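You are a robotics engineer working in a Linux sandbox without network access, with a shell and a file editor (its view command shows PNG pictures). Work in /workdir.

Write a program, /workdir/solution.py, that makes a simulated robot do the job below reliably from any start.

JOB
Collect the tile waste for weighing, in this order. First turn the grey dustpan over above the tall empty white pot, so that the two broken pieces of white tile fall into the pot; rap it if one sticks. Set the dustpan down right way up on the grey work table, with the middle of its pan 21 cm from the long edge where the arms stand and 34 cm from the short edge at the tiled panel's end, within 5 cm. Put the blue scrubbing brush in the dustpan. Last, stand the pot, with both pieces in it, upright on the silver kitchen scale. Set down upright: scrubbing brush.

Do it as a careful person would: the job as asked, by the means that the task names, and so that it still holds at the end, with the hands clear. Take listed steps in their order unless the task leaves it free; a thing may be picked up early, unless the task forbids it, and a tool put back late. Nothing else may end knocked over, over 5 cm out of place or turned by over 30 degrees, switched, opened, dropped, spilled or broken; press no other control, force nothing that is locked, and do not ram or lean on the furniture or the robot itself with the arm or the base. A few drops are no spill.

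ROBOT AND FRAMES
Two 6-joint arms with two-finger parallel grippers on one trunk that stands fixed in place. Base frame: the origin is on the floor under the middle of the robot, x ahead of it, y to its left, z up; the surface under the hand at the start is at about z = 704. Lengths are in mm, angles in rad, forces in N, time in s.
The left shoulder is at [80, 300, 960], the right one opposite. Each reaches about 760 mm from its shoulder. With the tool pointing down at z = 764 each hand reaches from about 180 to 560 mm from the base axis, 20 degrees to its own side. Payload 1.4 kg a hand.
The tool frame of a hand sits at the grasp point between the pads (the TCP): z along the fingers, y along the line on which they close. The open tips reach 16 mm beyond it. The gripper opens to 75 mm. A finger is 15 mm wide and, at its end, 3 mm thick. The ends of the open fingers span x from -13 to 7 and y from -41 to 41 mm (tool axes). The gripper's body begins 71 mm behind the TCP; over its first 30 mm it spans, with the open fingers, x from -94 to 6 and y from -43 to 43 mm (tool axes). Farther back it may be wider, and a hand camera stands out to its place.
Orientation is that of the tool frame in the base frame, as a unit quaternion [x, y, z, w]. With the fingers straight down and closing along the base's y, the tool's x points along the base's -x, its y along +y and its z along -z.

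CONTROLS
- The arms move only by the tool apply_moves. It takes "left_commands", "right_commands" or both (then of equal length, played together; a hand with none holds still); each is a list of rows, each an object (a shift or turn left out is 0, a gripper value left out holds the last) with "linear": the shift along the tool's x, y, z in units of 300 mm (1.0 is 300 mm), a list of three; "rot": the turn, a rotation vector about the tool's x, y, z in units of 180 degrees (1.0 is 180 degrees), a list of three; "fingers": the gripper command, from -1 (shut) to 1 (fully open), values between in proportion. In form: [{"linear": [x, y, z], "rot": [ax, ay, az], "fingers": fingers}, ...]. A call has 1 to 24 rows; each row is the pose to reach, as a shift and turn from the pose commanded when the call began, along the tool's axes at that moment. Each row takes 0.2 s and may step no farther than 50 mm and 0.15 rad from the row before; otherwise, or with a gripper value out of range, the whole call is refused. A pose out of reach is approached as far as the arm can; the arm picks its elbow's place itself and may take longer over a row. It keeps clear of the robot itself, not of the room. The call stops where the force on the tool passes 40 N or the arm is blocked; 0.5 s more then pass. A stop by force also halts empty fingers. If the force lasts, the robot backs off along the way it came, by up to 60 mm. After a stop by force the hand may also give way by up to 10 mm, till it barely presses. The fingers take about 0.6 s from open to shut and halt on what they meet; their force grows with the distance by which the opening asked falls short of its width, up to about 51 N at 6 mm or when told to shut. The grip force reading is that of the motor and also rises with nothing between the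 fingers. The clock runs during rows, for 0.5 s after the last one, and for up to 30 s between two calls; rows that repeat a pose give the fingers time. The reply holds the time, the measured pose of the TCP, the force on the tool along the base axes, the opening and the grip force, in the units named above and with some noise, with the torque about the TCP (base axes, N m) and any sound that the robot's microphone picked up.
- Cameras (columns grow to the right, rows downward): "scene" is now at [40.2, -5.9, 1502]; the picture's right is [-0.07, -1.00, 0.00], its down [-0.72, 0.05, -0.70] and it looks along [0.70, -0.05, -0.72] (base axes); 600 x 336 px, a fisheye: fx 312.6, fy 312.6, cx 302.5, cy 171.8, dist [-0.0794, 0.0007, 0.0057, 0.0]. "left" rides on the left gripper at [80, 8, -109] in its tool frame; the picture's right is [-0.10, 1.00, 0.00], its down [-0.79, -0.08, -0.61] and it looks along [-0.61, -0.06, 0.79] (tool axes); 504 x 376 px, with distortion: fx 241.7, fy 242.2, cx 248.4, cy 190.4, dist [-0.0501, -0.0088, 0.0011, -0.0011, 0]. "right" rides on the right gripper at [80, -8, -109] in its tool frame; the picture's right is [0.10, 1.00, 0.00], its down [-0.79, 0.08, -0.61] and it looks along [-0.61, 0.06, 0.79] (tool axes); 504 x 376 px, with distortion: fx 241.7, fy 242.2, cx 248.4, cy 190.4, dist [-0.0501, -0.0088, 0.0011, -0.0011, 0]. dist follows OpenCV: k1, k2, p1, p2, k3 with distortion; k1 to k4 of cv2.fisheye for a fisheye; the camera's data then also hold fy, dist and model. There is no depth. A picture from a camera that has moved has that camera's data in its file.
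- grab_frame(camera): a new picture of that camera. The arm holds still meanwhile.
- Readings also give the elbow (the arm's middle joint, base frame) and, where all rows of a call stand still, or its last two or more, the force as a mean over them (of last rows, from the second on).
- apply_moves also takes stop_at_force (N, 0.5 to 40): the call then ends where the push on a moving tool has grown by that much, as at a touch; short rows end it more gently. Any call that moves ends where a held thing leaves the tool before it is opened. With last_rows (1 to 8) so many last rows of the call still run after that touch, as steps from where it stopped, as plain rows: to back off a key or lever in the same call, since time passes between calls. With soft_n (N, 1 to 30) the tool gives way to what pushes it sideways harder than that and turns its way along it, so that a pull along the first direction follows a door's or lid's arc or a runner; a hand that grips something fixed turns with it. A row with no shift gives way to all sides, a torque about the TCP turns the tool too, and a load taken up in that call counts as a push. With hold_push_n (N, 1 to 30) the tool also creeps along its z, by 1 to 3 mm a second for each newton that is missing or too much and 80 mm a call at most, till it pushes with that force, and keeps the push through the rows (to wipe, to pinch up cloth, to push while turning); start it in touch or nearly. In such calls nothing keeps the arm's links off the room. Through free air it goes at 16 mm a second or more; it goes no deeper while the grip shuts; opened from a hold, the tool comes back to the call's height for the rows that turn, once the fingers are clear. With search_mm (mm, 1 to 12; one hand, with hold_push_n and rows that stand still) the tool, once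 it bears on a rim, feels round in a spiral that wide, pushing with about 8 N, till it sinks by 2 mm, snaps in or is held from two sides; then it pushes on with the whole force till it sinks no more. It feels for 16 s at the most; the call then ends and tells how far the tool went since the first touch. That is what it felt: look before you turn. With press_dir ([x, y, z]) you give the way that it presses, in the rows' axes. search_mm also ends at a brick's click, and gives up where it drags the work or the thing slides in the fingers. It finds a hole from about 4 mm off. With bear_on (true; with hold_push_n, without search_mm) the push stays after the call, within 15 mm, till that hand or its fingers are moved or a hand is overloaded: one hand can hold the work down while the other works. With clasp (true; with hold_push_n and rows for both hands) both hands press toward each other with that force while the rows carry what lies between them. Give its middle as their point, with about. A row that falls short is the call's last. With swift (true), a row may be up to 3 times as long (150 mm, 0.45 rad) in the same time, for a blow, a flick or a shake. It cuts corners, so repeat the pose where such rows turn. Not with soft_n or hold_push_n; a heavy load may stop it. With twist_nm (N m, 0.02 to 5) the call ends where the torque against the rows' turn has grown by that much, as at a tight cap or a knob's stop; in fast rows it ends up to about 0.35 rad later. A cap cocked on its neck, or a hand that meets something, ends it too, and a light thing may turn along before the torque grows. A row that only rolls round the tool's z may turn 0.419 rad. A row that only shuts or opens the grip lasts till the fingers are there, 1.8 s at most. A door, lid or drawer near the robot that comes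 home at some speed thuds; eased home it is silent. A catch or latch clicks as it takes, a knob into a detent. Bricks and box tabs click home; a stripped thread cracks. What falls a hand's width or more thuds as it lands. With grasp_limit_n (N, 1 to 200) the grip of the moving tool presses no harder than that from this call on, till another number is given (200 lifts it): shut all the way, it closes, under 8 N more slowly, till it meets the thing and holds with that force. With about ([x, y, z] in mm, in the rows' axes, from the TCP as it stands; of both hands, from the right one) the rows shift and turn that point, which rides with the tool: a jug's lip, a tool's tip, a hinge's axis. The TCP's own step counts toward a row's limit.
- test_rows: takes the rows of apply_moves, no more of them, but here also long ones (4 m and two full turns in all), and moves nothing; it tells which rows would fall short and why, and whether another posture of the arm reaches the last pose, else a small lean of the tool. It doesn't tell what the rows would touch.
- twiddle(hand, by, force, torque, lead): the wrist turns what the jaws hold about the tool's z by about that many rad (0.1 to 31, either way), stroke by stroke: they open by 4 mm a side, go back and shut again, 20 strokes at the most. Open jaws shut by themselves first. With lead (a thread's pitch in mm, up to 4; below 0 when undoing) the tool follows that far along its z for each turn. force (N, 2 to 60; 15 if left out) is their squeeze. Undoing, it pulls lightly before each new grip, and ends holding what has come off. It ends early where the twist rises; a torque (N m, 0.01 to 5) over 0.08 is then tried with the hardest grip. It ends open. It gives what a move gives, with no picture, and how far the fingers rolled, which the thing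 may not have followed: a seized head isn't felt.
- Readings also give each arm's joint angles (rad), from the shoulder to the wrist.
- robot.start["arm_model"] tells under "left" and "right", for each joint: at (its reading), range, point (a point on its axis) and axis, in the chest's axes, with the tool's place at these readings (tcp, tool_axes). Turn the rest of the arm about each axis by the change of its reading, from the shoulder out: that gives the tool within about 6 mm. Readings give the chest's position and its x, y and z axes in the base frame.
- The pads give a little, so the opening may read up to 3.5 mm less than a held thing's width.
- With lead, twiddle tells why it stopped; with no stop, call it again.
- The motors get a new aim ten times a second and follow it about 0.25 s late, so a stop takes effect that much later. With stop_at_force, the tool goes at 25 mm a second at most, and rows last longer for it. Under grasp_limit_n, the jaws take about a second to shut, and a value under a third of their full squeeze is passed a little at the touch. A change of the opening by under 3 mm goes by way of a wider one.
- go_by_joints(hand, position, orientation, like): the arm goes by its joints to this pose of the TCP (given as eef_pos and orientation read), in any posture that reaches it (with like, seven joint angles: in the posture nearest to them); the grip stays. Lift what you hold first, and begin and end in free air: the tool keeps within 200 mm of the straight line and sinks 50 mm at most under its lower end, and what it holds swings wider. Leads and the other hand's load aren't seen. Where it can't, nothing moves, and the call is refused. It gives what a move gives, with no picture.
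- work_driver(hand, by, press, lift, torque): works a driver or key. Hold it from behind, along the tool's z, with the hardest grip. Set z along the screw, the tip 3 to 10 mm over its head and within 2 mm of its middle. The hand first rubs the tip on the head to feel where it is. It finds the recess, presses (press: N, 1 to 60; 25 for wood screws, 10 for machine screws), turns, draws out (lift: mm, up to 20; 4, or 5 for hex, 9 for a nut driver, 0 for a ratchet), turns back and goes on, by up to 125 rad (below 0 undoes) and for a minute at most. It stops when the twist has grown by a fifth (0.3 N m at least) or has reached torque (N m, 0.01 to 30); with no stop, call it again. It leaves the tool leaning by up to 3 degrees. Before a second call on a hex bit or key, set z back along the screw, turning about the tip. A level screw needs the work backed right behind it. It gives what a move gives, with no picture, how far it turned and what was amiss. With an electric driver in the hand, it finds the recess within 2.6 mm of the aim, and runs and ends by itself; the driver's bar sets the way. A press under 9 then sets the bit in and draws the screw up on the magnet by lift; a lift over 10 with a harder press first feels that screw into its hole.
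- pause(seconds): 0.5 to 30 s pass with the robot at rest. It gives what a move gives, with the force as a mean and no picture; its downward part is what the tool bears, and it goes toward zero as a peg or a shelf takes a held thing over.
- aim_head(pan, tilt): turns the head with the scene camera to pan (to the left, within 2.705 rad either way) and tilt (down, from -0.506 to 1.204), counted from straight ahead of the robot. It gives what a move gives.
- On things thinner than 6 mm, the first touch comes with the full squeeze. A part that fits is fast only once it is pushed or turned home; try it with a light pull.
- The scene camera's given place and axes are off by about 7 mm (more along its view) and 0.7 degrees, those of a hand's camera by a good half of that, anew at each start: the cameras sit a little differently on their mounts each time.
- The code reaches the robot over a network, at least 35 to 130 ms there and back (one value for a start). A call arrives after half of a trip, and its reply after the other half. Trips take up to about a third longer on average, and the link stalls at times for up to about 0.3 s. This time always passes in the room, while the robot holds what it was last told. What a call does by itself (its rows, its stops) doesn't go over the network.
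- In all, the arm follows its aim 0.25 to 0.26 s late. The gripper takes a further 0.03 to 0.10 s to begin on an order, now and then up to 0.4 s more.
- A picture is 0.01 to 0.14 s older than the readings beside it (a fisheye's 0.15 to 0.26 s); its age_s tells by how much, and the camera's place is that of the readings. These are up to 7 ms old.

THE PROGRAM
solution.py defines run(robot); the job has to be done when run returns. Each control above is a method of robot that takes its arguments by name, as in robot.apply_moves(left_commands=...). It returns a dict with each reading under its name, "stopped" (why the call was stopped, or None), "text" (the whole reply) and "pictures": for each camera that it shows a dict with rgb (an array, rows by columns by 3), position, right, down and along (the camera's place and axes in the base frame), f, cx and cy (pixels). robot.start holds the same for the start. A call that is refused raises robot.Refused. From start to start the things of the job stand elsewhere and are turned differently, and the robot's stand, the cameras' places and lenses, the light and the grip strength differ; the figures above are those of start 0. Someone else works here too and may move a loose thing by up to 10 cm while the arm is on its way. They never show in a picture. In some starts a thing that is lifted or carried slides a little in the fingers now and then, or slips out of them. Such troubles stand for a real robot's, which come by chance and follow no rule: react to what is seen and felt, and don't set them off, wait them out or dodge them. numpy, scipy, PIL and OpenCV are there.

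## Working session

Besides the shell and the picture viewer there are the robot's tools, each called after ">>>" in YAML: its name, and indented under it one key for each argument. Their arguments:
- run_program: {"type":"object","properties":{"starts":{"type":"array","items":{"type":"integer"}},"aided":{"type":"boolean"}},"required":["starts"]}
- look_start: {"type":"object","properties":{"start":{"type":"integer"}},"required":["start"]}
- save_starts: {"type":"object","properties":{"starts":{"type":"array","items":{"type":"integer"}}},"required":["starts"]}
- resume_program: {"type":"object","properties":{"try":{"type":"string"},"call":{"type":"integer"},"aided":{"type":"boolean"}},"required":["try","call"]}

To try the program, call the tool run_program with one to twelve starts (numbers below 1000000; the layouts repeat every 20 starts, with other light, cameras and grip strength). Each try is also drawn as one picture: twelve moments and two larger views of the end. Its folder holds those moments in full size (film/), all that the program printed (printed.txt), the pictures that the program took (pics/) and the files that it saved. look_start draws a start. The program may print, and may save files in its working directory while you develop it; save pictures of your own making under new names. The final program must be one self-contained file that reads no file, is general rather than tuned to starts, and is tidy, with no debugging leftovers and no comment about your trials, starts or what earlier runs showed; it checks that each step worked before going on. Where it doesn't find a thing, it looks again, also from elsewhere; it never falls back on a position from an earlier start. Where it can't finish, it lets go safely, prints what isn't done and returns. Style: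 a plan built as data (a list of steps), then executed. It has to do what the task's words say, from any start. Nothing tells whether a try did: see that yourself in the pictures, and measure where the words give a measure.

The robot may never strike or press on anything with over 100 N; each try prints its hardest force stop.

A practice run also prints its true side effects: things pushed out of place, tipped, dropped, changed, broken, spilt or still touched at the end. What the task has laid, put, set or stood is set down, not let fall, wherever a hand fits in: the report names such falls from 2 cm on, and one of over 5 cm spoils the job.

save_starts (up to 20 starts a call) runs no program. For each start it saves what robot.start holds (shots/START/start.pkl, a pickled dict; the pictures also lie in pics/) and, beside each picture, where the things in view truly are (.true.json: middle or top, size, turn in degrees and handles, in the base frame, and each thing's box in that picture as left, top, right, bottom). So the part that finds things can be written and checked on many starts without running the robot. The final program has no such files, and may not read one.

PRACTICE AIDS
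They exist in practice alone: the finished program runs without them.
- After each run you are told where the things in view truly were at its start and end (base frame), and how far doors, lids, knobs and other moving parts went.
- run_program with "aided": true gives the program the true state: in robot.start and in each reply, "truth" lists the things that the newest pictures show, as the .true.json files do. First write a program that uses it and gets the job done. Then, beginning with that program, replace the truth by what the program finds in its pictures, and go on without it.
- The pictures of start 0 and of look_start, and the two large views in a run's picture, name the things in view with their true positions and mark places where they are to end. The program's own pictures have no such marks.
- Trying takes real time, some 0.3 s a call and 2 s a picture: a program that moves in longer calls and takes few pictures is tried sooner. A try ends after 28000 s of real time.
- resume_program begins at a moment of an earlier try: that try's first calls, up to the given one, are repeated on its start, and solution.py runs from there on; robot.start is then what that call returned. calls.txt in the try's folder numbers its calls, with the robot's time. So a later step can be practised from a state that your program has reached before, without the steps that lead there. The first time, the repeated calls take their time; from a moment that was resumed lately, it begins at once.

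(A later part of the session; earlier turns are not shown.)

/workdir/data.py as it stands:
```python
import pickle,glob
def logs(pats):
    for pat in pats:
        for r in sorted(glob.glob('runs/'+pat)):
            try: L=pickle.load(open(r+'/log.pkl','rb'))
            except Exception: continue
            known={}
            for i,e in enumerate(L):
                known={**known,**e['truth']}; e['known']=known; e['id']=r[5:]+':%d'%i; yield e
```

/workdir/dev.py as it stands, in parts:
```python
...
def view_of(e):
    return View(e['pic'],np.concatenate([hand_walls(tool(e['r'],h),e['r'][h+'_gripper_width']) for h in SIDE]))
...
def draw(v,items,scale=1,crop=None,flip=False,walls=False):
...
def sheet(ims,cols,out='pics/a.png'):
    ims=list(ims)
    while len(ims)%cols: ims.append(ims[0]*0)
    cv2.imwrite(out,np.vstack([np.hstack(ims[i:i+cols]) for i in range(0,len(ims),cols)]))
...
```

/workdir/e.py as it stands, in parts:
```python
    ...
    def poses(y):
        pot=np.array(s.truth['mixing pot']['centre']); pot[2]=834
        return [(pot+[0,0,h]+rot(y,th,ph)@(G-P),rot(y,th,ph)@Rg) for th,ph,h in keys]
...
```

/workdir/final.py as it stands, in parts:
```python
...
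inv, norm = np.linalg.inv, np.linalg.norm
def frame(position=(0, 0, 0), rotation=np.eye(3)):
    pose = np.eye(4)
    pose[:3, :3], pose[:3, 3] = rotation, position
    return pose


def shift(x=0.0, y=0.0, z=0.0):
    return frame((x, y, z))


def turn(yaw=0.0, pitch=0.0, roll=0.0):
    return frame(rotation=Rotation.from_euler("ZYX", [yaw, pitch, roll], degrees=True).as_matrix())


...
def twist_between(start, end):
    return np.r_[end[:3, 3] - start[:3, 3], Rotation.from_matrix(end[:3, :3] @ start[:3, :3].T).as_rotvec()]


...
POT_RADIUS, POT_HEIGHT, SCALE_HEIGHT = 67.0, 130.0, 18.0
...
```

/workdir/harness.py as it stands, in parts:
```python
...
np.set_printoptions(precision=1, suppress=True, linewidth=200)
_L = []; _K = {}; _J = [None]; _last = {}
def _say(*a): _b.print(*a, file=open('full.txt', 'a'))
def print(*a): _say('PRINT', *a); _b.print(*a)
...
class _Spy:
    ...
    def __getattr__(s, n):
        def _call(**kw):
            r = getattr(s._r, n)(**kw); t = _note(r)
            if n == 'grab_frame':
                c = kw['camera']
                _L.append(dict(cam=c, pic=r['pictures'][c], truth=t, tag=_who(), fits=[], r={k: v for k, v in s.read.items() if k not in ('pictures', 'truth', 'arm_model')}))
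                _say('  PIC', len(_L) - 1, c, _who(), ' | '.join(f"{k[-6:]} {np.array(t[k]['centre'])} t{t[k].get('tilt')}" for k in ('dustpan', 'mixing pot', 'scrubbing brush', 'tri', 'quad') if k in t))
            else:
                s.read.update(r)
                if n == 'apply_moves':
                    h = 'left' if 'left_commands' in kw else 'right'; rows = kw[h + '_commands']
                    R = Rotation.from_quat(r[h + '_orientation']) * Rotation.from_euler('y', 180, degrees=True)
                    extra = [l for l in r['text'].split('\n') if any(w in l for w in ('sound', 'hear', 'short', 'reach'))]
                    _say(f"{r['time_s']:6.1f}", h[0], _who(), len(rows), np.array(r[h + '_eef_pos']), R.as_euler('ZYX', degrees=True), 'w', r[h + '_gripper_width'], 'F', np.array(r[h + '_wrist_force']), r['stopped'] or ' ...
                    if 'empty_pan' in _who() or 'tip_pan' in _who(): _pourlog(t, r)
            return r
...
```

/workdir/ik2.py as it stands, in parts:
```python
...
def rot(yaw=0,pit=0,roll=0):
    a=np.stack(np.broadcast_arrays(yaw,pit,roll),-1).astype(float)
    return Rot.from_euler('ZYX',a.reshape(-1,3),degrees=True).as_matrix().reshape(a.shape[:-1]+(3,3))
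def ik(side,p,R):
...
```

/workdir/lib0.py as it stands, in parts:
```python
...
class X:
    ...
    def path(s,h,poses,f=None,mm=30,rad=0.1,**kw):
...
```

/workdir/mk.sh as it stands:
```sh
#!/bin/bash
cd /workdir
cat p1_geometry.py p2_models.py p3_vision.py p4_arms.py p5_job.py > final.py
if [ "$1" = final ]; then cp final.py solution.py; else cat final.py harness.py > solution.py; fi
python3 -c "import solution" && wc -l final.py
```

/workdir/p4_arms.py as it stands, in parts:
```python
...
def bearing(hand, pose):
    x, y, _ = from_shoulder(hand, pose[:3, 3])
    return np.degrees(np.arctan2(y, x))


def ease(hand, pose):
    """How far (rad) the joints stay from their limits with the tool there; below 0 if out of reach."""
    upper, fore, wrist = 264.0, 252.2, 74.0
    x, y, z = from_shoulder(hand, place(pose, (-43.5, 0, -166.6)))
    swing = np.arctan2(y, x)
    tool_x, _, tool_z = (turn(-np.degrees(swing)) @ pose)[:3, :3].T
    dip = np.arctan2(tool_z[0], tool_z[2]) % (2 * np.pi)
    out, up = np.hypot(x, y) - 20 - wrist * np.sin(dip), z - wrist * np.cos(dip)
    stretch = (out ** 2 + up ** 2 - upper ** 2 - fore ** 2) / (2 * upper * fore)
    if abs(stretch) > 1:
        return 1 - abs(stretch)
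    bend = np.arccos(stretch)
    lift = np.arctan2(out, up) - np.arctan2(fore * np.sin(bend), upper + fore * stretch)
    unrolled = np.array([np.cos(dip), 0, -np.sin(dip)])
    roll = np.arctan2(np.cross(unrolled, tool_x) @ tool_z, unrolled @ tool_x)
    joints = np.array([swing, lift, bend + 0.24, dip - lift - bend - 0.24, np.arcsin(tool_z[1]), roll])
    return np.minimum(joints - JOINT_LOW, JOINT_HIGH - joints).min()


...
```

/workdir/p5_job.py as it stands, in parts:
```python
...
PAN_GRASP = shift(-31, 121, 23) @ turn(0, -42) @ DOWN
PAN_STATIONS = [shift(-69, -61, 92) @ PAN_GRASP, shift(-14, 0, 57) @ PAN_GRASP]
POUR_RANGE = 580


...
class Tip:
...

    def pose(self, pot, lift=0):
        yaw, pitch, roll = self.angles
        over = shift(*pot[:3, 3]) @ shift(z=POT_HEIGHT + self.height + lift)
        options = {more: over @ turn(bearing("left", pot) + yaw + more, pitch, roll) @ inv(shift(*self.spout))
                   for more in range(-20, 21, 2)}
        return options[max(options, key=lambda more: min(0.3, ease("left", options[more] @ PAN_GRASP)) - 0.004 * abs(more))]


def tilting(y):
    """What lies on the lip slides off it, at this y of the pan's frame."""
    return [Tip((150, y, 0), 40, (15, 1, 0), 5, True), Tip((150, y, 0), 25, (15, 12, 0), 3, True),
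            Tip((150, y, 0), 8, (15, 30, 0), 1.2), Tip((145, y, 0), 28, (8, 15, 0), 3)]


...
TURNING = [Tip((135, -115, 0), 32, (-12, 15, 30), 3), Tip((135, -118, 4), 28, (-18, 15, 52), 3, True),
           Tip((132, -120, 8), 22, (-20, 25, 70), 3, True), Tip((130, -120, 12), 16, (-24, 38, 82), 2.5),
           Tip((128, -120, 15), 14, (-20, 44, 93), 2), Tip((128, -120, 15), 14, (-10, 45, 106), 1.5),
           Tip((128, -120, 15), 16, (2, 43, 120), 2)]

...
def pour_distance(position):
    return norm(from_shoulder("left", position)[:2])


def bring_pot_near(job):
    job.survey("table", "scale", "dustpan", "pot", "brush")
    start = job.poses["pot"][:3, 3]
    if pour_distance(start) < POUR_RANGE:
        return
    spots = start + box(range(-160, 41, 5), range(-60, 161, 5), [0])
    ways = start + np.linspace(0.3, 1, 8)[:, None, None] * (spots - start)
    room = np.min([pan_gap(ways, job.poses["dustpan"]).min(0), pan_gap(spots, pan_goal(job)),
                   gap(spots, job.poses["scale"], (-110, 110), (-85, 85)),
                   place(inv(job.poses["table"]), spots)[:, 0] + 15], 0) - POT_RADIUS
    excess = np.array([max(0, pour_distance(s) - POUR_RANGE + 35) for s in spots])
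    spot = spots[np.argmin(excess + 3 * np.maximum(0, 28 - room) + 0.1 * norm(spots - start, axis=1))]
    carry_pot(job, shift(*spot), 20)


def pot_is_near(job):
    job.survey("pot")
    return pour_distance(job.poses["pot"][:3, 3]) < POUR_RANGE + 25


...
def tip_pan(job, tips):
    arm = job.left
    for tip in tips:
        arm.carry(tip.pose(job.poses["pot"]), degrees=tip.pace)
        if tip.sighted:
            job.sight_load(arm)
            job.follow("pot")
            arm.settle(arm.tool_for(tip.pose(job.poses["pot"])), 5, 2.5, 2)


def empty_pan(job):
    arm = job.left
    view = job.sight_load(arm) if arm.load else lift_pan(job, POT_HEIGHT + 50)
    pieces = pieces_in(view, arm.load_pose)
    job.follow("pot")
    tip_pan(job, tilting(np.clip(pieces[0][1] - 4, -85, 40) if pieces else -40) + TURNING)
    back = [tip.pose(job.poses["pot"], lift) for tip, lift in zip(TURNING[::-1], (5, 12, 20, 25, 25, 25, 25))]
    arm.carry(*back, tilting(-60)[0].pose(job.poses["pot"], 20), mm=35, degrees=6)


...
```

```bash
cd /workdir && python3 - <<'E'
s=open('harness.py').read()
s=s.replace("                    extra = [","""                    H = frame(r[h + '_eef_pos'], Rotation.from_quat(r[h + '_orientation']).as_matrix()); m = re.search(r"arm can: rows? (\\d+)", r['text']); row = rows[int(m.group(1)) - 1 if m else -1]
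                    _aim[h] = H if r['stopped'] or h not in _aim else _aim[h] @ frame(np.array(row.get('linear', [0] * 3)) * 300, Rotation.from_rotvec(np.array(row.get('rot', [0] * 3)) * np.pi).as_matrix())
                    lag = twist_between(H, _aim[h]) * np.r_[1, 1, 1, 57.3, 57.3, 57.3]
                    extra = [""").replace("'F', np.array(r[h + '_wrist_force']),","'F', np.array(r[h + '_wrist_force']).round(), 'lag', lag.round(), 'ease %.2f %.2f' % (ease(h, H), ease(h, _aim[h])),").replace("_last = {}","_aim = {}")
s=s.replace("def _say(*a): _b.print(*a, file=open('full.txt', 'a'))","def _say(*a): _b.print(re.sub(r'(?<=\\S) +', ' ', re.sub(r'\\.(?=[ \\]])', '', ' '.join(map(str, a)))).replace('[ ', '['), file=open('full.txt', 'a'))")
open('harness.py','w').write(s)

s=open('p5_job.py').read()
a=s.index("    def pose(self, pot"); b=s.index("def tilting")
s=s[:a]+'''    def pose(self, job, lift=0):
        """The pan's pose, turned aside and less steep as far as the arm's reach demands."""
        pot, (yaw, pitch, roll) = job.poses["pot"], self.angles
        over = shift(*pot[:3, 3]) @ shift(z=POT_HEIGHT + self.height + lift)
        options = [(over @ turn(bearing("left", pot) + yaw + aside, pitch - less, roll) @ inv(shift(*self.spout)),
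                    0.004 * abs(aside) + 0.008 * less)
                   for aside in range(-16, 17, 4) for less in (range(0, 19, 3) if roll > 75 else [0])]
        return max(options, key=lambda o: min(0.3, ease("left", shift(z=SAG) @ job.left.tool_for(o[0]))) - o[1])[0]


'''+s[b:]
s=s.replace('tip.pose(job.poses["pot"])','tip.pose(job)').replace('tip.pose(job.poses["pot"], lift)','tip.pose(job, lift)').replace('.pose(job.poses["pot"], 20)','.pose(job, 20)')
s=s.replace("POUR_RANGE = 580\n","POUR_RANGE = 565\nSAG = 25\n")
s=s.replace("(130, -120, 12), 16","(126, -120, 12), 20").replace("(128, -120, 15), 14","(124, -120, 18), 22").replace("(128, -120, 15), 16","(124, -120, 18), 24")
s=s.replace("[:, 0] + 15], 0)","[:, 0] + 24], 0)").replace("POUR_RANGE + 35","POUR_RANGE + 30").replace("< POUR_RANGE + 25","< POUR_RANGE + 45")
s=s.replace('''    if pour_distance(start) < POUR_RANGE:
        return
''','''    if pour_distance(start) < POUR_RANGE:
        return
''')
open('p5_job.py','w').write(s)
s=open('p4_arms.py').read()
s=s.replace("        return 1 - abs(stretch)\n","        return 5 * (1 - abs(stretch))\n")
open('p4_arms.py','w').write(s)
E
./mk.sh; python3 - <<'E'
import sys; sys.path.insert(0,'/workdir')
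from final import *
np.set_printoptions(precision=2,suppress=True,linewidth=200)
class A: 
    def tool_for(s,p): return p@PAN_GRASP
class J: pass
for d in (480,540,565,590,610,630):
    j=J(); j.left=A(); j.poses={'pot':shift(60+d,300,704)}
    P=[t.pose(j) for t in tilting(-40)+TURNING]
    print(d,' '.join('(%.0f,%.0f|%.2f)'%(*Rotation.from_matrix(p[:3,:3]).as_euler('ZYX',degrees=True)[:2],ease('left',shift(z=25)@p@PAN_GRASP)) for p in P))
E
```

```text
851 final.py
480 (15,1|0.58) (15,12|0.85) (15,30|0.41) (8,15|0.79) (-12,15|0.63) (-18,15|0.85) (-20,25|0.77) (-24,38|0.54) (-20,44|0.42) (-10,45|0.36) (2,43|0.24)
540 (15,1|0.74) (15,12|0.93) (15,30|0.35) (8,15|0.79) (-12,15|0.53) (-18,15|0.80) (-20,25|0.76) (-24,38|0.29) (-24,44|0.32) (-10,45|0.30) (6,40|0.18)
565 (15,1|0.83) (15,12|0.92) (15,30|0.30) (8,15|0.77) (-12,15|0.44) (-18,15|0.76) (-20,25|0.61) (-24,35|0.29) (-24,41|0.31) (-10,42|0.26) (2,40|0.06)
590 (15,1|0.92) (15,12|0.91) (23,30|0.29) (8,15|0.75) (-8,15|0.36) (-18,15|0.65) (-20,25|0.29) (-24,32|0.29) (-24,38|0.31) (-6,36|0.28) (-2,43|-0.00)
610 (15,1|0.99) (15,12|0.89) (27,30|0.26) (8,15|0.72) (-0,15|0.34) (-18,15|0.42) (-36,25|0.17) (-24,29|0.38) (-24,35|0.30) (-6,33|0.25) (-2,40|-0.04)
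630 (15,1|1.07) (15,12|0.87) (31,30|0.21) (8,15|0.69) (4,15|0.12) (-10,15|-0.01) (-36,25|-0.55) (-24,26|0.46) (-24,32|0.31) (-10,33|0.18) (2,34|-0.05)
```

>>> run_program:
  starts: [28,43,61]
  aided: true

```text
start 28: the program ran to its end; ended at 216 s after 152 calls; force stops 0; side effects: none; picture: runs/022_start28/film.png
truly, at the start (base frame, mm): dustpan middle [507.0, 50.0, 736.0], turned 0.0 degrees; mixing pot middle [448.0, -222.0, 769.0], turned 39.0 degrees; broken tile piece middle [615.0, 7.0, 714.0], turned -90.0 degrees; broken tile piece middle [527.0, 15.0, 711.0], turned -90.0 degrees; work table front strip top [480.0, -120.0, 704.0], turned -90.0 degrees; scrubbing brush middle [554.0, 377.0, 746.0], turned 155.0 degrees; dustpan top [545.0, 50.0, 709.0], turned 0.0 degrees; kitchen scale pan top [463.0, -420.0, 722.0], turned -90.0 degrees; kitchen scale middle [445.0, -420.0, 713.0], turned -90.0 degrees; kitchen scale tare button middle [359.0, -475.0, 723.0], slid to -0.0 (shut 0.0, open 2.0); rubber mallet middle [665.0, -330.0, 733.0], turned -87.0 degrees; tiling sponge middle [730.0, 375.0, 727.0]
truly, at the end (base frame, mm): dustpan middle [522.0, 147.0, 736.0], turned -1.0 degrees; mixing pot middle [468.0, -430.0, 787.0], turned 3.0 degrees; work table front strip top [480.0, -120.0, 704.0], turned -90.0 degrees; scrubbing brush middle [570.0, 139.0, 750.0], turned 105.0 degrees; dustpan top [560.0, 147.0, 709.0], turned -1.0 degrees; kitchen scale pan top [463.0, -420.0, 722.0], turned -90.0 degrees; kitchen scale tare button middle [359.0, -475.0, 723.0], slid to -0.0 (shut 0.0, open 2.0); kitchen scale middle [445.0, -420.0, 713.0], turned -90.0 degrees; lifter lever middle [459.0, -790.0,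 766.0], turned to 48.0 degrees (shut 48.0, open 0.0); suction lifter middle [480.0, -790.0, 760.0], turned -90.0 degrees
truly, parts that move: kitchen scale tare button slides from 0 (shut) to 2 (open) mm: -0 at the start, -0 to -0 on the way, -0 at the end; lifter lever turns from 48 (shut) to 0 (open) degrees: 48 at the start, 48 to 48 on the way, 48 at the end
Once more: put the brush in the dustpan, as the brush is not where it was.
Done.

start 43: the program ran to its end; ended at 235 s after 161 calls; force stops 0; side effects: none; picture: runs/022_start43/film.png
truly, at the start (base frame, mm): dustpan middle [542.0, 15.0, 736.0], turned 0.0 degrees; mixing pot middle [500.0, -222.0, 769.0], turned 32.0 degrees; broken tile piece middle [650.0, -28.0, 714.0], turned -90.0 degrees; broken tile piece middle [562.0, -20.0, 711.0], turned -90.0 degrees; work table front strip top [480.0, -120.0, 704.0], turned -90.0 degrees; scrubbing brush middle [478.0, 392.0, 746.0], turned -26.0 degrees; dustpan top [580.0, 15.0, 709.0], turned 0.0 degrees; kitchen scale pan top [498.0, -455.0, 722.0], turned -90.0 degrees; kitchen scale middle [480.0, -455.0, 713.0], turned -90.0 degrees; kitchen scale tare button middle [394.0, -510.0, 723.0], slid to -0.0 (shut 0.0, open 2.0); rubber mallet middle [700.0, -365.0, 733.0], turned -87.0 degrees; tiling sponge middle [730.0, 375.0, 727.0]
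truly, at the end (base frame, mm): dustpan middle [523.0, 144.0, 736.0], turned 0.0 degrees; mixing pot middle [513.0, -467.0, 787.0], turned -7.0 degrees; work table front strip top [480.0, -120.0, 704.0], turned -90.0 degrees; scrubbing brush middle [565.0, 145.0, 750.0], turned -74.0 degrees; dustpan top [561.0, 144.0, 709.0], turned 0.0 degrees; kitchen scale pan top [498.0, -455.0, 722.0], turned -90.0 degrees; kitchen scale tare button middle [394.0, -510.0, 723.0], slid to -0.0 (shut 0.0, open 2.0); kitchen scale middle [480.0, -455.0, 713.0], turned -90.0 degrees; lifter lever middle [459.0, -790.0, 766.0], turned to 48.0 degrees (shut 48.0, open 0.0); suction lifter middle [480.0, -790.0, 760.0], turned -90.0 degrees
truly, parts that move: kitchen scale tare button slides from 0 (shut) to 2 (open) mm: -0 at the start, -0 to -0 on the way, -0 at the end; lifter lever turns from 48 (shut) to 0 (open) degrees: 48 at the start, 48 to 48 on the way, 48 at the end
Once more: put the brush in the dustpan, as the brush left the fingers.
Done.

start 61: the program ran to its end; ended at 215 s after 138 calls; force stops 0; side effects: none; picture: runs/022_start61/film.png
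truly, at the start (base frame, mm): dustpan middle [542.0, 70.0, 736.0], turned 0.0 degrees; mixing pot middle [516.0, -196.0, 769.0], turned -126.0 degrees; broken tile piece middle [650.0, 27.0, 714.0], turned -90.0 degrees; broken tile piece middle [562.0, 35.0, 711.0], turned -90.0 degrees; work table front strip top [480.0, -70.0, 704.0], turned -90.0 degrees; scrubbing brush middle [520.0, 443.0, 746.0], turned 116.0 degrees; dustpan top [580.0, 70.0, 709.0], turned 0.0 degrees; kitchen scale pan top [498.0, -400.0, 722.0], turned -90.0 degrees; kitchen scale middle [480.0, -400.0, 713.0], turned -90.0 degrees; kitchen scale tare button middle [394.0, -455.0, 723.0], slid to -0.0 (shut 0.0, open 2.0); rubber mallet middle [700.0, -310.0, 733.0], turned -87.0 degrees; tiling sponge middle [730.0, 425.0, 727.0]
truly, at the end (base frame, mm): dustpan middle [515.0, 193.0, 736.0], turned -1.0 degrees; mixing pot middle [513.0, -410.0, 787.0], turned -146.0 degrees; work table front strip top [480.0, -70.0, 704.0], turned -90.0 degrees; scrubbing brush middle [554.0, 193.0, 750.0], turned 90.0 degrees; dustpan top [553.0, 193.0, 709.0], turned -1.0 degrees; kitchen scale pan top [498.0, -400.0, 722.0], turned -90.0 degrees; kitchen scale tare button middle [394.0, -455.0, 723.0], slid to -0.0 (shut 0.0, open 2.0); lifter lever middle [459.0, -740.0, 766.0], turned to 48.0 degrees (shut 48.0, open 0.0); suction lifter middle [480.0, -740.0, 760.0], turned -90.0 degrees; kitchen scale middle [480.0, -400.0, 713.0], turned -90.0 degrees
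truly, parts that move: kitchen scale tare button slides from 0 (shut) to 2 (open) mm: -0 at the start, -0 to -0 on the way, -0 at the end; lifter lever turns from 48 (shut) to 0 (open) degrees: 48 at the start, 48 to 48 on the way, 48 at the end
Once more: bring the pot within the left arm's range, as the pot is not where it was.
Done.
```

```bash
cd /workdir && for s in 28 43; do sed -n '/TURN/,$p' /dev/null; grep -E "tip_pan|TRUE|heard" runs/022_start$s/full.txt | grep -v PIC | tail -22 | sed 's/.*empty_pan\/tip_pan\///; s/ *TRUE pan/     /; s/in pan//g; s/w 2.*lag/lag/; s/left hand out.*/OUT/' | cut -c1-150; echo; done;  sed -n '/place_brush\/carry/,/place_brush\/pick\/fingers/p' runs/022_start43/full.txt | cut -c1-200 | head -20; grep -B6 -A8 PRINT runs/022_start61/full.txt | head -16| cut -c1-200
```

```text
carry/move 6 [420.4 68.2 921.1] [-41.9 -26 -1.6] lag [-1 -13 15 -4 -1 -1] ease 0.84 0.88 
      [-42 17.2 -1 ] corner [-8 -83 17] tri  [180 -33 -129] pot [-2 4 -122] quad  [65 -30 7] pot [-72 9 42]
carry/move 13 [528.3 52.9 1047 ] [-79.9 -24.7 29.7] lag [-1 -10 11 -2 -2 -0] ease 0.56 0.58 
      [-59.5 13.6 27 ] corner [-1 -14 42] tri  [170 -179 -150] pot [-3 3 -122] quad  [63 -89 9] pot [-64 11 80]
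carry/move 10 [516.7 -10.5 1081.3] [-100.8 -12.4 48.3] lag [-3 -5 26 -3 -4 -1] ease 0.80 0.83 
      [-69.8 16.8 48.9] corner [-6 -9 2] tri  [172 -203 -85] pot [-3 2 -122] quad  [62 -90 8] pot [-66 6 50]
settle/move 2 [511.9 -9.8 1097.9] [-101.2 -12.1 50.8] lag [-3 -5 29 -3 -4 -0] ease 0.81 0.83 
      [-69.1 15.9 51.3] corner [-4 -4 14] tri  [171 -220 -86] pot [-3 2 -122] quad  [62 -89 9] pot [-63 10 63]
carry/move 8 [479.2 -91.4 1150.3] [-113.2 4.6 60.7] lag [-3 -4 18 -2 -3 0] ease 0.62 0.61 
      [-74.4 23.8 70.2] corner [9 6 24] tri  [181 -254 -42] pot [-4 2 -122] quad  [63 -89 9] pot [-42 10 83]
settle/move 1 [481.8 -93.3 1140.1] [-113.1 5.6 59.8] lag [-2 -2 15 -1 -2 0] ease 0.61 0.61 
      [-74.4 25.2 70 ] corner [5 7 13] tri  [183 -242 -38] pot [-4 2 -122] quad  [62 -90 8] pot [-46 12 73]
carry/move 7 [451.2 -146 1141.9] [-122.1 17.9 62.2] lag [-3 -3 15 -1 -3 0] ease 0.48 0.46 
      [-78.8 33.4 81.6] corner [1 12 3] tri  [198 -229 -5] pot [-4 2 -122] quad  [63 -90 9] pot [-39 9 69]
carry/move 6 [422 -187.5 1137.8] [-123.5 28.8 64.2] lag [-5 -2 18 -1 -3 0] ease 0.32 0.29 
      [-74.6 39.5 92.6] corner [3 21 -1] tri  [203 -220 24] pot [-6 3 -122] quad  [157 -109 24] pot [29 -3 -7]
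carry/move 11 [371.3 -194.3 1140.6] [-105.4 33 79 ] lag [-7 0 9 -0 -1 1] ease 0.24 0.21 heard: thud
      [-55.8 32.2 107.8] corner [13 31 17] tri  [195 -232 68] pot [-2 1 -122] quad  [182 -235 63] pot [-14 7 -116]
carry/move 8 [341.9 -242.5 1113.9] [-110 46.2 77 ] lag [-6 0 10 0 -2 0] ease 0.04 -0.04 
      [-51.3 41 121.2] corner [2 28 10] tri  [217 -196 77] pot [-2 1 -122] quad  [204 -202 73] pot [-13 8 -116]
      [-49.3 16 34.9] corner [-18 -2 47] tri  [196 -210 -131] pot [-2 1 -122] quad  [183 -203 -132] pot [-13 8 -116]
      [-34.5 3.3 2.2] corner [-35 -41 46] tri  [176 -86 -166] pot [-1 2 -122] quad  [167 -76 -161] pot [-10 11 -116]

      [-44.4 15.9 1 ] corner [-11 -83 17] tri  [190 -36 -129] pot [8 5 -122] quad  [65 -35 9] pot [-74 4 45]
carry/move 14 [537 25 1059.3] [-93.7 -29 43.2] lag [-0 -11 12 -2 -2 -1] ease 0.94 1.00 
      [-61 11.9 33.2] corner [13 9 27] tri  [157 -204 -121] pot [6 7 -122] quad  [62 -89 9] pot [-52 32 66]
carry/move 9 [514.4 -28.2 1094 ] [-108.7 -14.3 61.4] lag [-6 -8 28 -3 -4 -1] ease 0.92 0.92 
      [-65.7 12.6 56.1] corner [22 36 -6] tri  [142 -235 -41] pot [6 7 -122] quad  [61 -89 8] pot [-41 48 40]
settle/move 2 [496.9 -27.2 1114.3] [-111.7 -13.9 58.1] lag [-8 -8 29 -4 -4 -1] ease 0.90 0.90 
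      [-69.9 15.1 53.6] corner [-6 2 15] tri  [179 -223 -80] pot [5 8 -122] quad  [62 -89 9] pot [-67 16 64]
carry/move 7 [452.8 -106.7 1169.1] [-119.9 4 66.9] lag [-6 -4 16 -2 -3 -0] ease 0.63 0.61 
      [-72.5 21.6 73.9] corner [15 15 29] tri  [179 -263 -32] pot [5 8 -122] quad  [63 -88 8] pot [-37 18 87]
settle/move 2 [453.5 -105.4 1155.8] [-120.4 4.8 63.5] lag [-3 -5 14 -2 -3 -0] ease 0.64 0.63 
      [-73.6 24.3 72.4] corner [-1 5 16] tri  [194 -239 -39] pot [4 8 -122] quad  [63 -89 9] pot [-51 8 75]
carry/move 7 [433.4 -178.7 1161 ] [-129.2 18.8 64.3] lag [-8 -5 15 -2 -3 -0] ease 0.39 0.36 
      [-77.1 32.4 84.1] corner [19 22 9] tri  [191 -242 3] pot [4 8 -122] quad  [63 -89 7] pot [-22 19 75]
carry/move 6 [399.4 -206.7 1163.1] [-125.6 27.5 69.5] lag [-9 -3 11 -1 -3 1] ease 0.27 0.24 
      [-69.8 33.6 97.2] corner [37 35 17] tri  [183 -251 45] pot [5 8 -122] quad  [63 -89 8] pot [-4 24 82]
carry/move 10 [358.9 -229.5 1157.1] [-108.6 33.3 79.7] lag [-11 -1 5 -0 -2 0] ease 0.19 0.15 heard: thud
      [-51.5 28.9 110.6] corner [50 42 31] tri  [179 -249 90] pot [17 4 -122] quad  [156 -249 102] pot [-5 -8 -115]
carry/move 9 [333 -263.3 1140.8] [-115.2 42.8 77.3] lag [-14 -7 1 2 -4 -2] ease 0.03 -0.13 OUT
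      [-55.9 36.7 116.6] corner [39 25 20] tri  [200 -227 75] pot [17 5 -122] quad  [179 -227 91] pot [-4 -8 -115]
      [-55.7 36.8 116.6] corner [39 25 20] tri  [200 -226 75] pot [17 5 -122] quad  [179 -227 90] pot [-4 -8 -115]
      [-49.9 10.2 6.3] corner [-59 -85 47] tri  [239 -51 -161] pot [17 4 -122] quad  [215 -61 -157] pot [-5 -8 -115]
      [-45.1 8.4 2.8] corner [-72 -87 40] tri  [245 -40 -150] pot [18 2 -122] quad  [221 -49 -146] pot [-6 -7 -115]

 155.1 l place_brush/carry/move 6 [469.2 393.3 841.8] [-32 -17.1 5.1] w 25.3 F [-2 -1 -4] lag [80 -10 85 6 -8 -6] ease 0.91 0.70 
 157.0 l place_brush/carry/move 10 [524.1 279.3 864.5] [-55.6 -16.6 7.4] w 0.2 F [5 -0 0] lag [0 0 0 0 0 0] ease 0.74 0.74 stopped in row 7 (left hand): the held thing left the tool; the commanded pos
PRINT Once more: put the brush in the dustpan, as the brush left the fingers.
 158.5 l let_go/fingers 2 [523.6 280 864.2] [-55.3 -16.6 7.3] w 44.5 F [1 -1 -1] lag [0 -1 0 0 -0 -0] ease 0.75 0.74 
 162.3 l let_go/park/move 16 [230 578 978.5] [60 -30.4 -0.9] w 44.5 F [-1 -3 -2] lag [2 3 2 0 1 0] ease 0.79 0.78 
 163.3 r let_go/fingers 2 [229.5 -577.5 984.4] [-60.2 -30.7 0.7] w 48.8 F [-1 0 -1] lag [-0 2 -4 0 0 0] ease 0.78 0.79 
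  PIC 30 scene place_brush/survey ustpan [523 144 736] t0 | ng pot [420 -178 769] t0 | brush [501 330 746] t0 | tri [434 -189 712] t0 | quad [411 -179 719] t180
    find brush (array([505.7, 335.1, 705.6]), -27) [0.8, 0.17, 0.15, 0.09, 0.04]
 165.9 l place_brush/pick/fingers 2 [229.3 578.7 978.8] [60 -30.5 -0.6] w 66.3 F [-2 -3 -2] lag [2 2 2 -0 1 0] ease 0.79 0.78 
 179.1 l place_brush/carry/move 6 [488.2 330.5 836.6] [-31.1 -19.3 5.1] w 25.1 F [-0 -1 -3] lag [7 0 9 0 -1 -0] ease 0.98 0.97 
 181.4 l place_brush/carry/move 8 [564.4 153.5 865.3] [-79 -16.6 7.1] w 25.1 F [-15 5 -2] lag [0 -4 -5 -0 0 -1] ease 0.48 0.48 
  PIC 34 scene place_brush/sight_load ustpan [523 144 736] t0 | ng pot [420 -178 769] t0 | brush [564 158 835] t2 | tri [434 -189 712] t0 | quad [411 -179 719] t180
    fit brush q 0.83 [568.7 160.7 795.8] [-73.6 0.2 0 ] moved [-0.2 6.8 -0.8] 1.8
 182.7 l place_brush/settle/move 2 [555.8 144.9 841.5] [-80.1 -16 6 ] w 25.1 F [8 -2 -1] lag [1 -5 6 -0 -1 -1] ease 0.54 0.54 
 183.5 l place_brush/settle/move 1 [556.3 144 847.4] [-80.4 -16.5 6.7] w 25.1 F [12 -3 -2] lag [2 -6 10 -0 -1 -1] ease 0.55 0.54 
 185.7 l place_brush/set_down/carry/move 8 [562.6 140.5 788.6] [-81 -17.3 8.3] w 25.1 F [-8 3 0] lag [-1 -4 -7 0 0 -1] ease 0.77 0.78 
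 186.7 l place_brush/set_down/move 1 [563.8 139.6 781.7] [-81 -17.3 8.4] w 25.1 F [-3 1 3] lag [-3 -3 -9 -0 0 -1] ease 0.79 0.81 
 187.5 l place_brush/set_down/move 1 [564.3 139.2 781.2] [-81 -17.4 8.5] w 25.1 F [5 -1 5] lag [-3 -3 -18 0 0 -1] ease 0.79 0.83 
 188.9 l place_brush/set_down/fingers 2 [566.3 138 778.6] [-81.4 -17.6 9.4] w 65.7 F [0 1 2] lag [-5 -2 -15 0 1 -1] ease 0.82 0.83 
 190.2 l place_brush/set_down/move 3 [561.2 139.7 818.8] [-80.9 -16.8 7.9] w 65.7 F [-1 0 -2] lag [1 -4 4 -0 -0 -1] ease 0.66 0.65 
  PIC 1 right bring_pot_near/carry_pot/pick ustpan [542 70 736] t0 | ng pot [516 -196 769] t0 | brush [520 443 746] t0 | tri [650 27 714] t4 | quad [562 35 711] t0
    fit pot q 0.78 [507.6 -191.1 712 ] [2.1 0.8 2.3] moved [-12.9 -2 5.9] 3.2
  26.0 r bring_pot_near/carry_pot/pick/move 4 [513.1 -256.9 868.2] [3 -18 7.8] w 47.9 F [6 1 2] lag [-1 3 4 0 -1 1] ease 0.77 0.78 
  26.8 r carry_pot/pick/settle/move 1 [514.5 -259.2 875.2] [3.2 -18.9 7.8] w 47.9 F [6 2 -1] lag [0 2 7 0 -1 0] ease 0.77 0.78 
  PIC 2 right bring_pot_near/carry_pot/pick ustpan [542 70 736] t0 | ng pot [442 -150 769] t0 | brush [520 443 746] t0 | tri [650 27 714] t4 | quad [562 35 711] t0
    fit pot q 0.10 [505 -183.7 718.2] [-0 1.2 3.7] moved [-2.6 7.4 6.1] 1.5
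PRINT Once more: bring the pot within the left arm's range, as the pot is not where it was.
  28.2 l let_go/fingers 2 [228.8 580.4 980.1] [59.5 -30.3 0.3] w 74.9 F [-2 -2 -2] lag [-0 -1 -0 0 0 0] ease 0.78 0.79 
  29.1 r let_go/fingers 2 [514.5 -259 875.7] [3.2 -18.9 7.8] w 47.9 F [3 1 -1] lag [0 2 6 0 -1 0] ease 0.77 0.78 
  32.1 r let_go/park/move 12 [230.3 -580.7 981 ] [-60.3 -30.2 1.5] w 47.9 F [-2 5 -4] lag [-0 0 -2 -0 0 -0] ease 0.78 0.79 
  PIC 3 scene bring_pot_near/survey ustpan [542 70 736] t0 | ng pot [442 -150 769] t0 | brush [520 443 746] t0 | tri [650 27 714] t4 | quad [562 35 711] t0
    find table (array([354.3, 545.5, 703.7]), 0) [0.85, 0.83, 0.72, 0.69, 0.61]
    find scale (array([488 , -393.5, 701.7]), 0) [0.89, 0.88, 0.88, 0.62, 0.59]
    find dustpan (array([587.8, 77.7, 702.8]), 0) [0.8, 0.8, 0.52, 0.48, 0.34]
    find pot (array([445.7, -142.4, 706.7]), 0) [0.65, 0.29, 0.26, 0.25, 0.17]
--
```

```bash
cd /workdir && cat > s10.py <<'E'
from ik2 import *
np.set_printoptions(precision=2,suppress=True,linewidth=220)
ys=np.arange(-60,70,2)
for p in (10,15,20):
  keys=np.array([(80,-120,0,p,30,45),(80,-120,10,p,52,40),(80,-120,20,p,72,35),(80,-120,28,p,88,35),(80,-120,30,p,100,35),(80,-120,30,p,112,35),(80,-120,30,p,125,35),(80,-120,30,p,135,35)],float)
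  G=np.array([-31,121,23.]); Rg=rot(0,-42)@D
  for d in (460,520,580,620,650,680,700):
    pot=np.array([60+d,300,834.+20])
    R=rot(ys[:,None],keys[None,:,3],keys[None,:,4]); q,m=ik(1,pot+keys[:,5,None]*[0,0,1]+np.einsum('ykij,kj->yki',R,G-keys[:,:3]),R@Rg)
    print(p,d,ys[m.argmax(0)],m.max(0), 'range',[(int(ys[m[:,k]>.15].min()),int(ys[m[:,k]>.15].max())) for k in (0,2,4,5) if (m[:,k]>.15).any()])
E
python3 s10.py; python3 - <<'E'
from dev import *
ims=[]
for e in logs(['022_start43','022_start28']):
    if 'tip_pan/sight' in e['tag']:
        v=view_of(e); v.eye=e['eye']; ims.append(draw(v,[(f[0],f[3],(0,0,255)) for f in e['fits'][:1]],2,(150,50,400,250)))
sheet(ims,4)
E
```

```text
10 460 [ -4 -16 -14 -14 -60 -60 -60  24] [ 0.78  1.01  0.86  0.57  0.25  0.17 -0.02 -0.06] range [(-44, 44), (-60, 18), (-60, 0), (-60, -60)]
10 520 [  0 -20 -14 -12 -60 -60  18  18] [ 0.72  0.98  0.85  0.57  0.25  0.16 -0.01 -0.01] range [(-28, 42), (-60, 18), (-60, 4), (-60, -60)]
10 580 [  6  -6 -12 -10 -60 -60 -56  14] [ 0.59  0.77  0.85  0.57  0.25  0.16 -0.01 -0.08] range [(-10, 38), (-60, 14), (-60, 8), (-60, -60)]
10 620 [ 12  -6 -12  -8 -60 -60 -58  10] [ 0.42  0.31  0.86  0.58  0.25  0.15  0.03 -0.06] range [(4, 32), (-60, 8), (-60, 8), (-60, -60)]
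10 650 [ 26  -6 -24  -8 -60 -60 -60   6] [-0.03 -0.14  0.73  0.58  0.25  0.15  0.06 -0.02] range [(-60, -2), (-60, 10), (-60, -60)]
10 680 [ 26  -6 -30  -8 -60 -60 -60   4] [-0.23 -0.35  0.39  0.57  0.25  0.15  0.05 -0.1 ] range [(-46, -16), (-60, 4), (-60, -60)]
10 700 [ 26  -6 -30 -14 -60 -60 -60   0] [-0.37 -0.49 -0.06  0.52  0.25  0.15  0.05 -0.02] range [(-60, 0), (-60, -60)]
15 460 [ -4 -24 -14 -14  -6 -60 -60  24] [ 0.62  0.89  0.85  0.58  0.31  0.07 -0.03 -0.07] range [(-36, 40), (-60, 16), (-60, 2)]
15 520 [  2 -26 -14 -10  -2 -60  18  20] [ 0.51  0.8   0.85  0.58  0.31  0.07 -0.01 -0.11] range [(-18, 38), (-60, 14), (-60, 6)]
15 580 [ 12  -8 -12 -10   0 -60  14  14] [ 0.28  0.23  0.84  0.58  0.31  0.07 -0.02 -0.04] range [(6, 28), (-60, 6), (-60, 8)]
15 620 [ 28  -8 -28  -8   2 -60  10  10] [-0.09 -0.23  0.67  0.59  0.31  0.07 -0.   -0.04] range [(-60, -6), (-60, 10)]
15 650 [ 28  -8 -36 -10   2 -60 -60   6] [-0.29 -0.44  0.32  0.56  0.3   0.07 -0.03 -0.01] range [(-48, -24), (-60, 4)]
15 680 [ 30  -8 -36 -18  -4 -60 -60   4] [-0.5  -0.66 -0.15  0.49  0.27  0.07 -0.03 -0.1 ] range [(-60, -4)]
15 700 [ 30  -8 -36 -26 -10 -60 -60   0] [-0.65 -0.81 -0.29  0.43  0.24  0.07 -0.03 -0.03] range [(-60, -8)]
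20 460 [ -2 -34 -14 -14  -8 -60  22  24] [ 0.44  0.75  0.83  0.59  0.36 -0.02 -0.09 -0.08] range [(-26, 34), (-60, 14), (-42, 6)]
20 520 [  8 -14 -14 -10  -4 -60 -60  20] [ 0.26  0.51  0.84  0.59  0.37 -0.02 -0.12 -0.07] range [(-2, 26), (-60, 10), (-40, 8)]
20 580 [ 34 -12 -26 -10  -2 -60  16  14] [-0.08 -0.24  0.67  0.59  0.36 -0.02 -0.11 -0.01] range [(-60, -6), (-38, 8)]
20 620 [ 34 -12 -44 -12   0 -60  10  10] [-0.34 -0.52  0.28  0.55  0.37 -0.01 -0.02 -0.03] range [(-56, -32), (-38, 2)]
20 650 [ 36 -12 -44 -20  -6 -60   6   6] [-0.55 -0.74 -0.16  0.46  0.3  -0.01 -0.04 -0.02] range [(-38, -4)]
20 680 [ 36 -10 -44 -30 -12 -60   2   2] [-0.77 -0.97 -0.37  0.38  0.25 -0.01 -0.07 -0.02] range [(-38, -12)]
20 700 [ 36 -10 -44 -42 -18 -60  -2   0] [-0.93 -1.14 -0.52  0.3   0.22 -0.01 -0.05 -0.07] range [(-38, -18)]
```

View /workdir/pics/a.png

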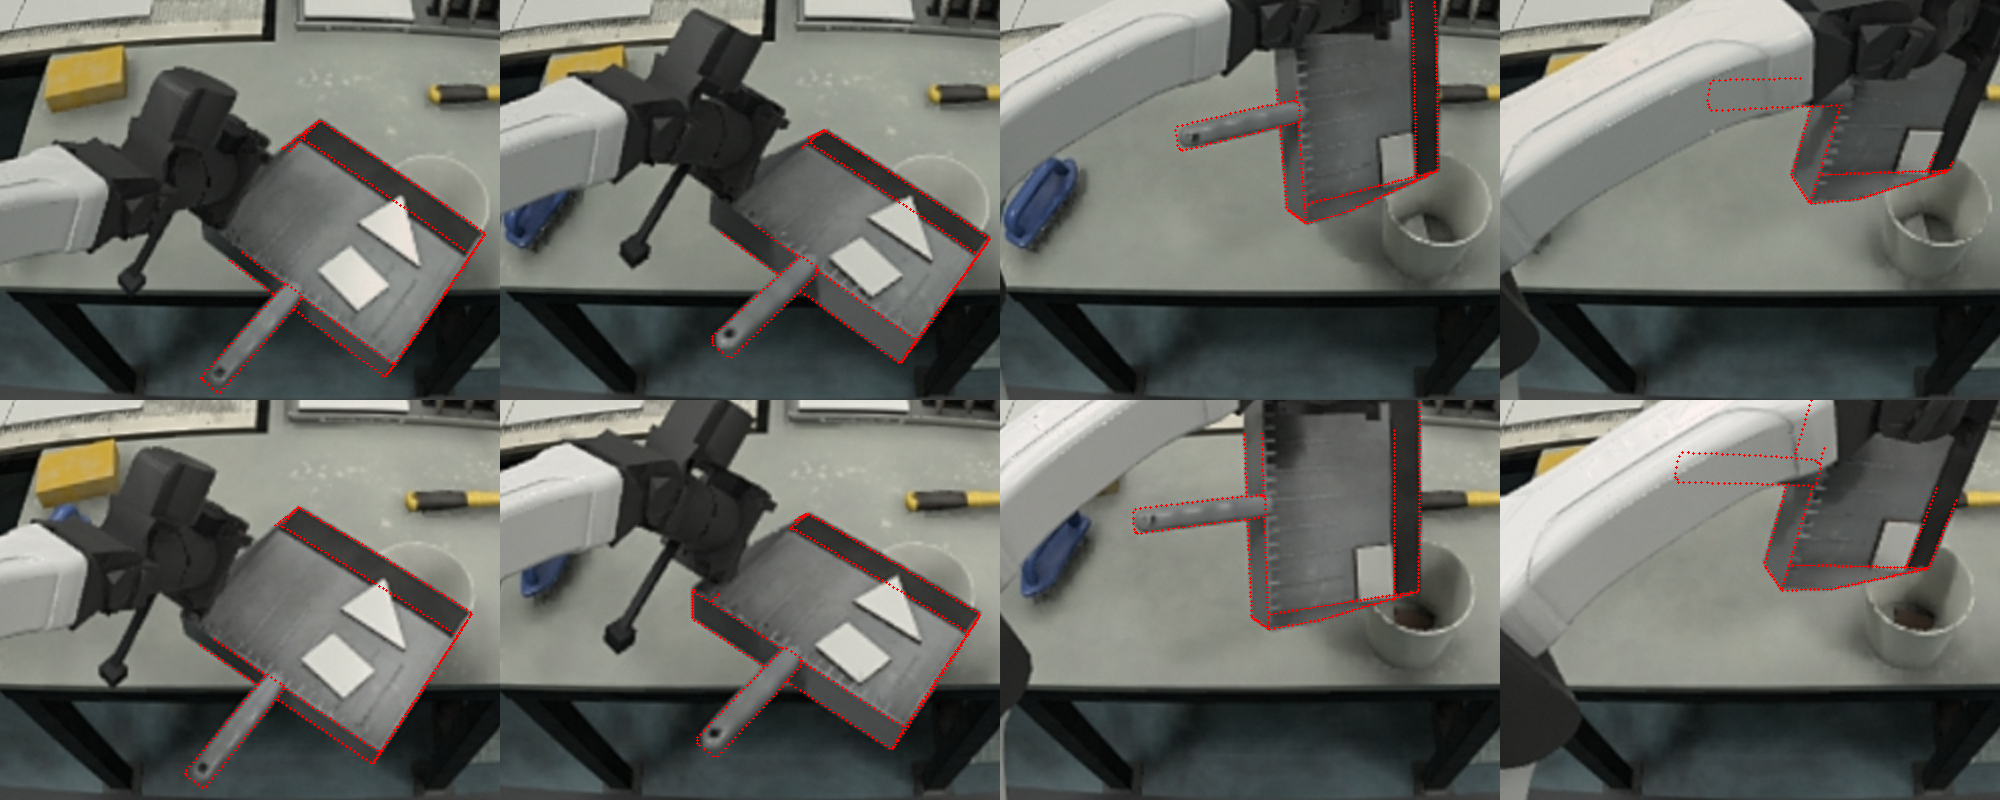

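```bash
cd /workdir && cat > s10.py <<'E'
from ik2 import *
np.set_printoptions(precision=2,suppress=True,linewidth=220)
ys=np.arange(-40,40,2)
rolls=np.array([30,52,72,88,96,102,108,114,120]);print(rolls)
for a in (-42,-45):
 for d in (500,600,640):
  for p in (8,15,22,29,36):
    G=np.array([-31,121,23.]); Rg=rot(0,a)@D
    pot=np.array([60+d,300,834.+15+22+0.6*p])
    R=rot(ys[:,None],p,rolls[None]); q,m=ik(1,pot+R@(G-[90,-120,25]),R@Rg)
    print(a,d,p,ys[m.argmax(0)],m.max(0))
E
python3 s10.py
```

```text
[ 30  52  72  88  96 102 108 114 120]
-42 500 8 [ -2  -8 -14 -12  -8 -40 -40 -40  20] [ 1.    1.12  0.85  0.58  0.35  0.23  0.12  0.02 -0.05]
-42 500 15 [  0 -20 -14 -12  -8  -2 -40 -40  20] [ 0.74  0.93  0.84  0.59  0.42  0.23  0.07 -0.04 -0.14]
-42 500 22 [  4 -28 -14 -12  -8  -4   4 -40 -40] [ 0.45  0.66  0.83  0.61  0.46  0.34  0.17 -0.08 -0.19]
-42 500 29 [ 16 -14 -20 -12  -8  -6   0   8 -40] [ 0.08 -0.08  0.73  0.62  0.49  0.39  0.28  0.14 -0.22]
-42 500 36 [ 36 -38 -36 -14  -8  -6  -2   4  10] [-0.01 -0.42  0.47  0.58  0.52  0.44  0.35  0.26  0.16]
-42 600 8 [  4  -6 -12 -10  -2 -40 -40 -40 -40] [ 0.86  0.97  0.87  0.57  0.35  0.23  0.14  0.04 -0.06]
-42 600 15 [ 10  -4 -14 -10  -4   4 -40 -40  14] [ 0.5   0.36  0.83  0.58  0.42  0.24  0.07 -0.02 -0.07]
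-42 600 22 [ 38  -6 -38 -10  -4   0   8  14  14] [-0.01 -0.34  0.5   0.59  0.46  0.34  0.16 -0.02 -0.04]
-42 600 29 [ 38 -12 -40 -22 -12  -6   0   4  10] [-0.33 -0.77 -0.18  0.43  0.39  0.32  0.21  0.03 -0.05]
-42 600 36 [ 38 -36 -40 -38 -24 -16 -10  -4   2] [-0.67 -1.18 -0.5   0.23  0.25  0.22  0.15  0.05 -0.05]
-42 640 8 [  8  -2 -12  -8  -2 -40 -40 -40  10] [ 0.75  0.66  0.86  0.57  0.35  0.23  0.14  0.04 -0.05]
-42 640 15 [ 20  -4 -32  -8  -2   6 -40 -40  10] [ 0.24 -0.2   0.61  0.59  0.41  0.23  0.07 -0.02 -0.05]
-42 640 22 [ 38  -6 -40 -18  -8  -2   2   6   8] [-0.27 -0.63 -0.13  0.48  0.41  0.28  0.1  -0.02 -0.05]
-42 640 29 [ 38 -12 -40 -34 -20 -14  -8  -2   2] [-0.62 -1.09 -0.46  0.3   0.28  0.21  0.11 -0.02 -0.04]
-42 640 36 [ 38 -36 -40 -40 -34 -26 -18 -12  -6] [-0.97 -1.53 -0.79 -0.17  0.14  0.1   0.05 -0.04 -0.02]
-45 500 8 [  0  -6 -10 -10  -6 -40 -40 -40  22] [ 1.07  1.15  0.86  0.58  0.37  0.23  0.13  0.03 -0.08]
-45 500 15 [  0 -16 -10 -10  -6   0 -40 -40  20] [ 0.81  0.97  0.85  0.61  0.44  0.27  0.07 -0.03 -0.  ]
-45 500 22 [  4 -24 -10 -10  -6  -4   4 -40 -40] [ 0.53  0.7   0.84  0.62  0.48  0.36  0.22 -0.07 -0.17]
-45 500 29 [ 12  -8 -18 -10  -6  -4   0   6  16] [ 0.19 -0.02  0.74  0.63  0.51  0.43  0.32  0.21  0.07]
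-45 500 36 [ 28 -20 -36 -12  -6  -4   0   4  10] [-0.01 -0.39  0.48  0.59  0.55  0.48  0.39  0.31  0.21]
-45 600 8 [  6  -6 -10  -6   0 -40 -40 -40 -40] [ 0.95  1.05  0.87  0.58  0.37  0.23  0.14  0.05 -0.05]
-45 600 15 [ 10  -2 -10  -6  -2   4 -40 -40  16] [ 0.61  0.53  0.86  0.6   0.44  0.28  0.08 -0.02 -0.04]
-45 600 22 [ 24  -4 -36  -8  -4   2   8  16  16] [ 0.1  -0.27  0.53  0.61  0.48  0.37  0.22 -0.06 -0.03]
-45 600 29 [ 38  -8 -40 -20 -12  -6   0   4  10] [-0.24 -0.7  -0.17  0.43  0.39  0.33  0.24  0.09 -0.04]
-45 600 36 [ 38 -18 -40 -38 -24 -16 -10  -4   0] [-0.58 -1.14 -0.49  0.23  0.25  0.23  0.17  0.09 -0.04]
-45 640 8 [  8   0 -10  -6   0 -40 -40 -40  12] [ 0.86  0.78  0.87  0.58  0.37  0.23  0.14  0.05 -0.03]
-45 640 15 [ 16  -2 -26  -6  -2   6 -40 -40  12] [ 0.43 -0.12  0.65  0.61  0.43  0.28  0.08 -0.01 -0.04]
-45 640 22 [ 36  -4 -38 -16  -8  -2   2   8  10] [-0.18 -0.55 -0.12  0.5   0.41  0.31  0.15 -0.05 -0.07]
-45 640 29 [ 38  -6 -40 -34 -20 -14  -8  -4   2] [-0.52 -1.01 -0.44  0.3   0.29  0.23  0.14  0.   -0.02]
-45 640 36 [ 38 -18 -40 -40 -34 -26 -18 -12  -6] [-0.88 -1.48 -0.78 -0.18  0.14  0.11  0.07 -0.01 -0.01]
```

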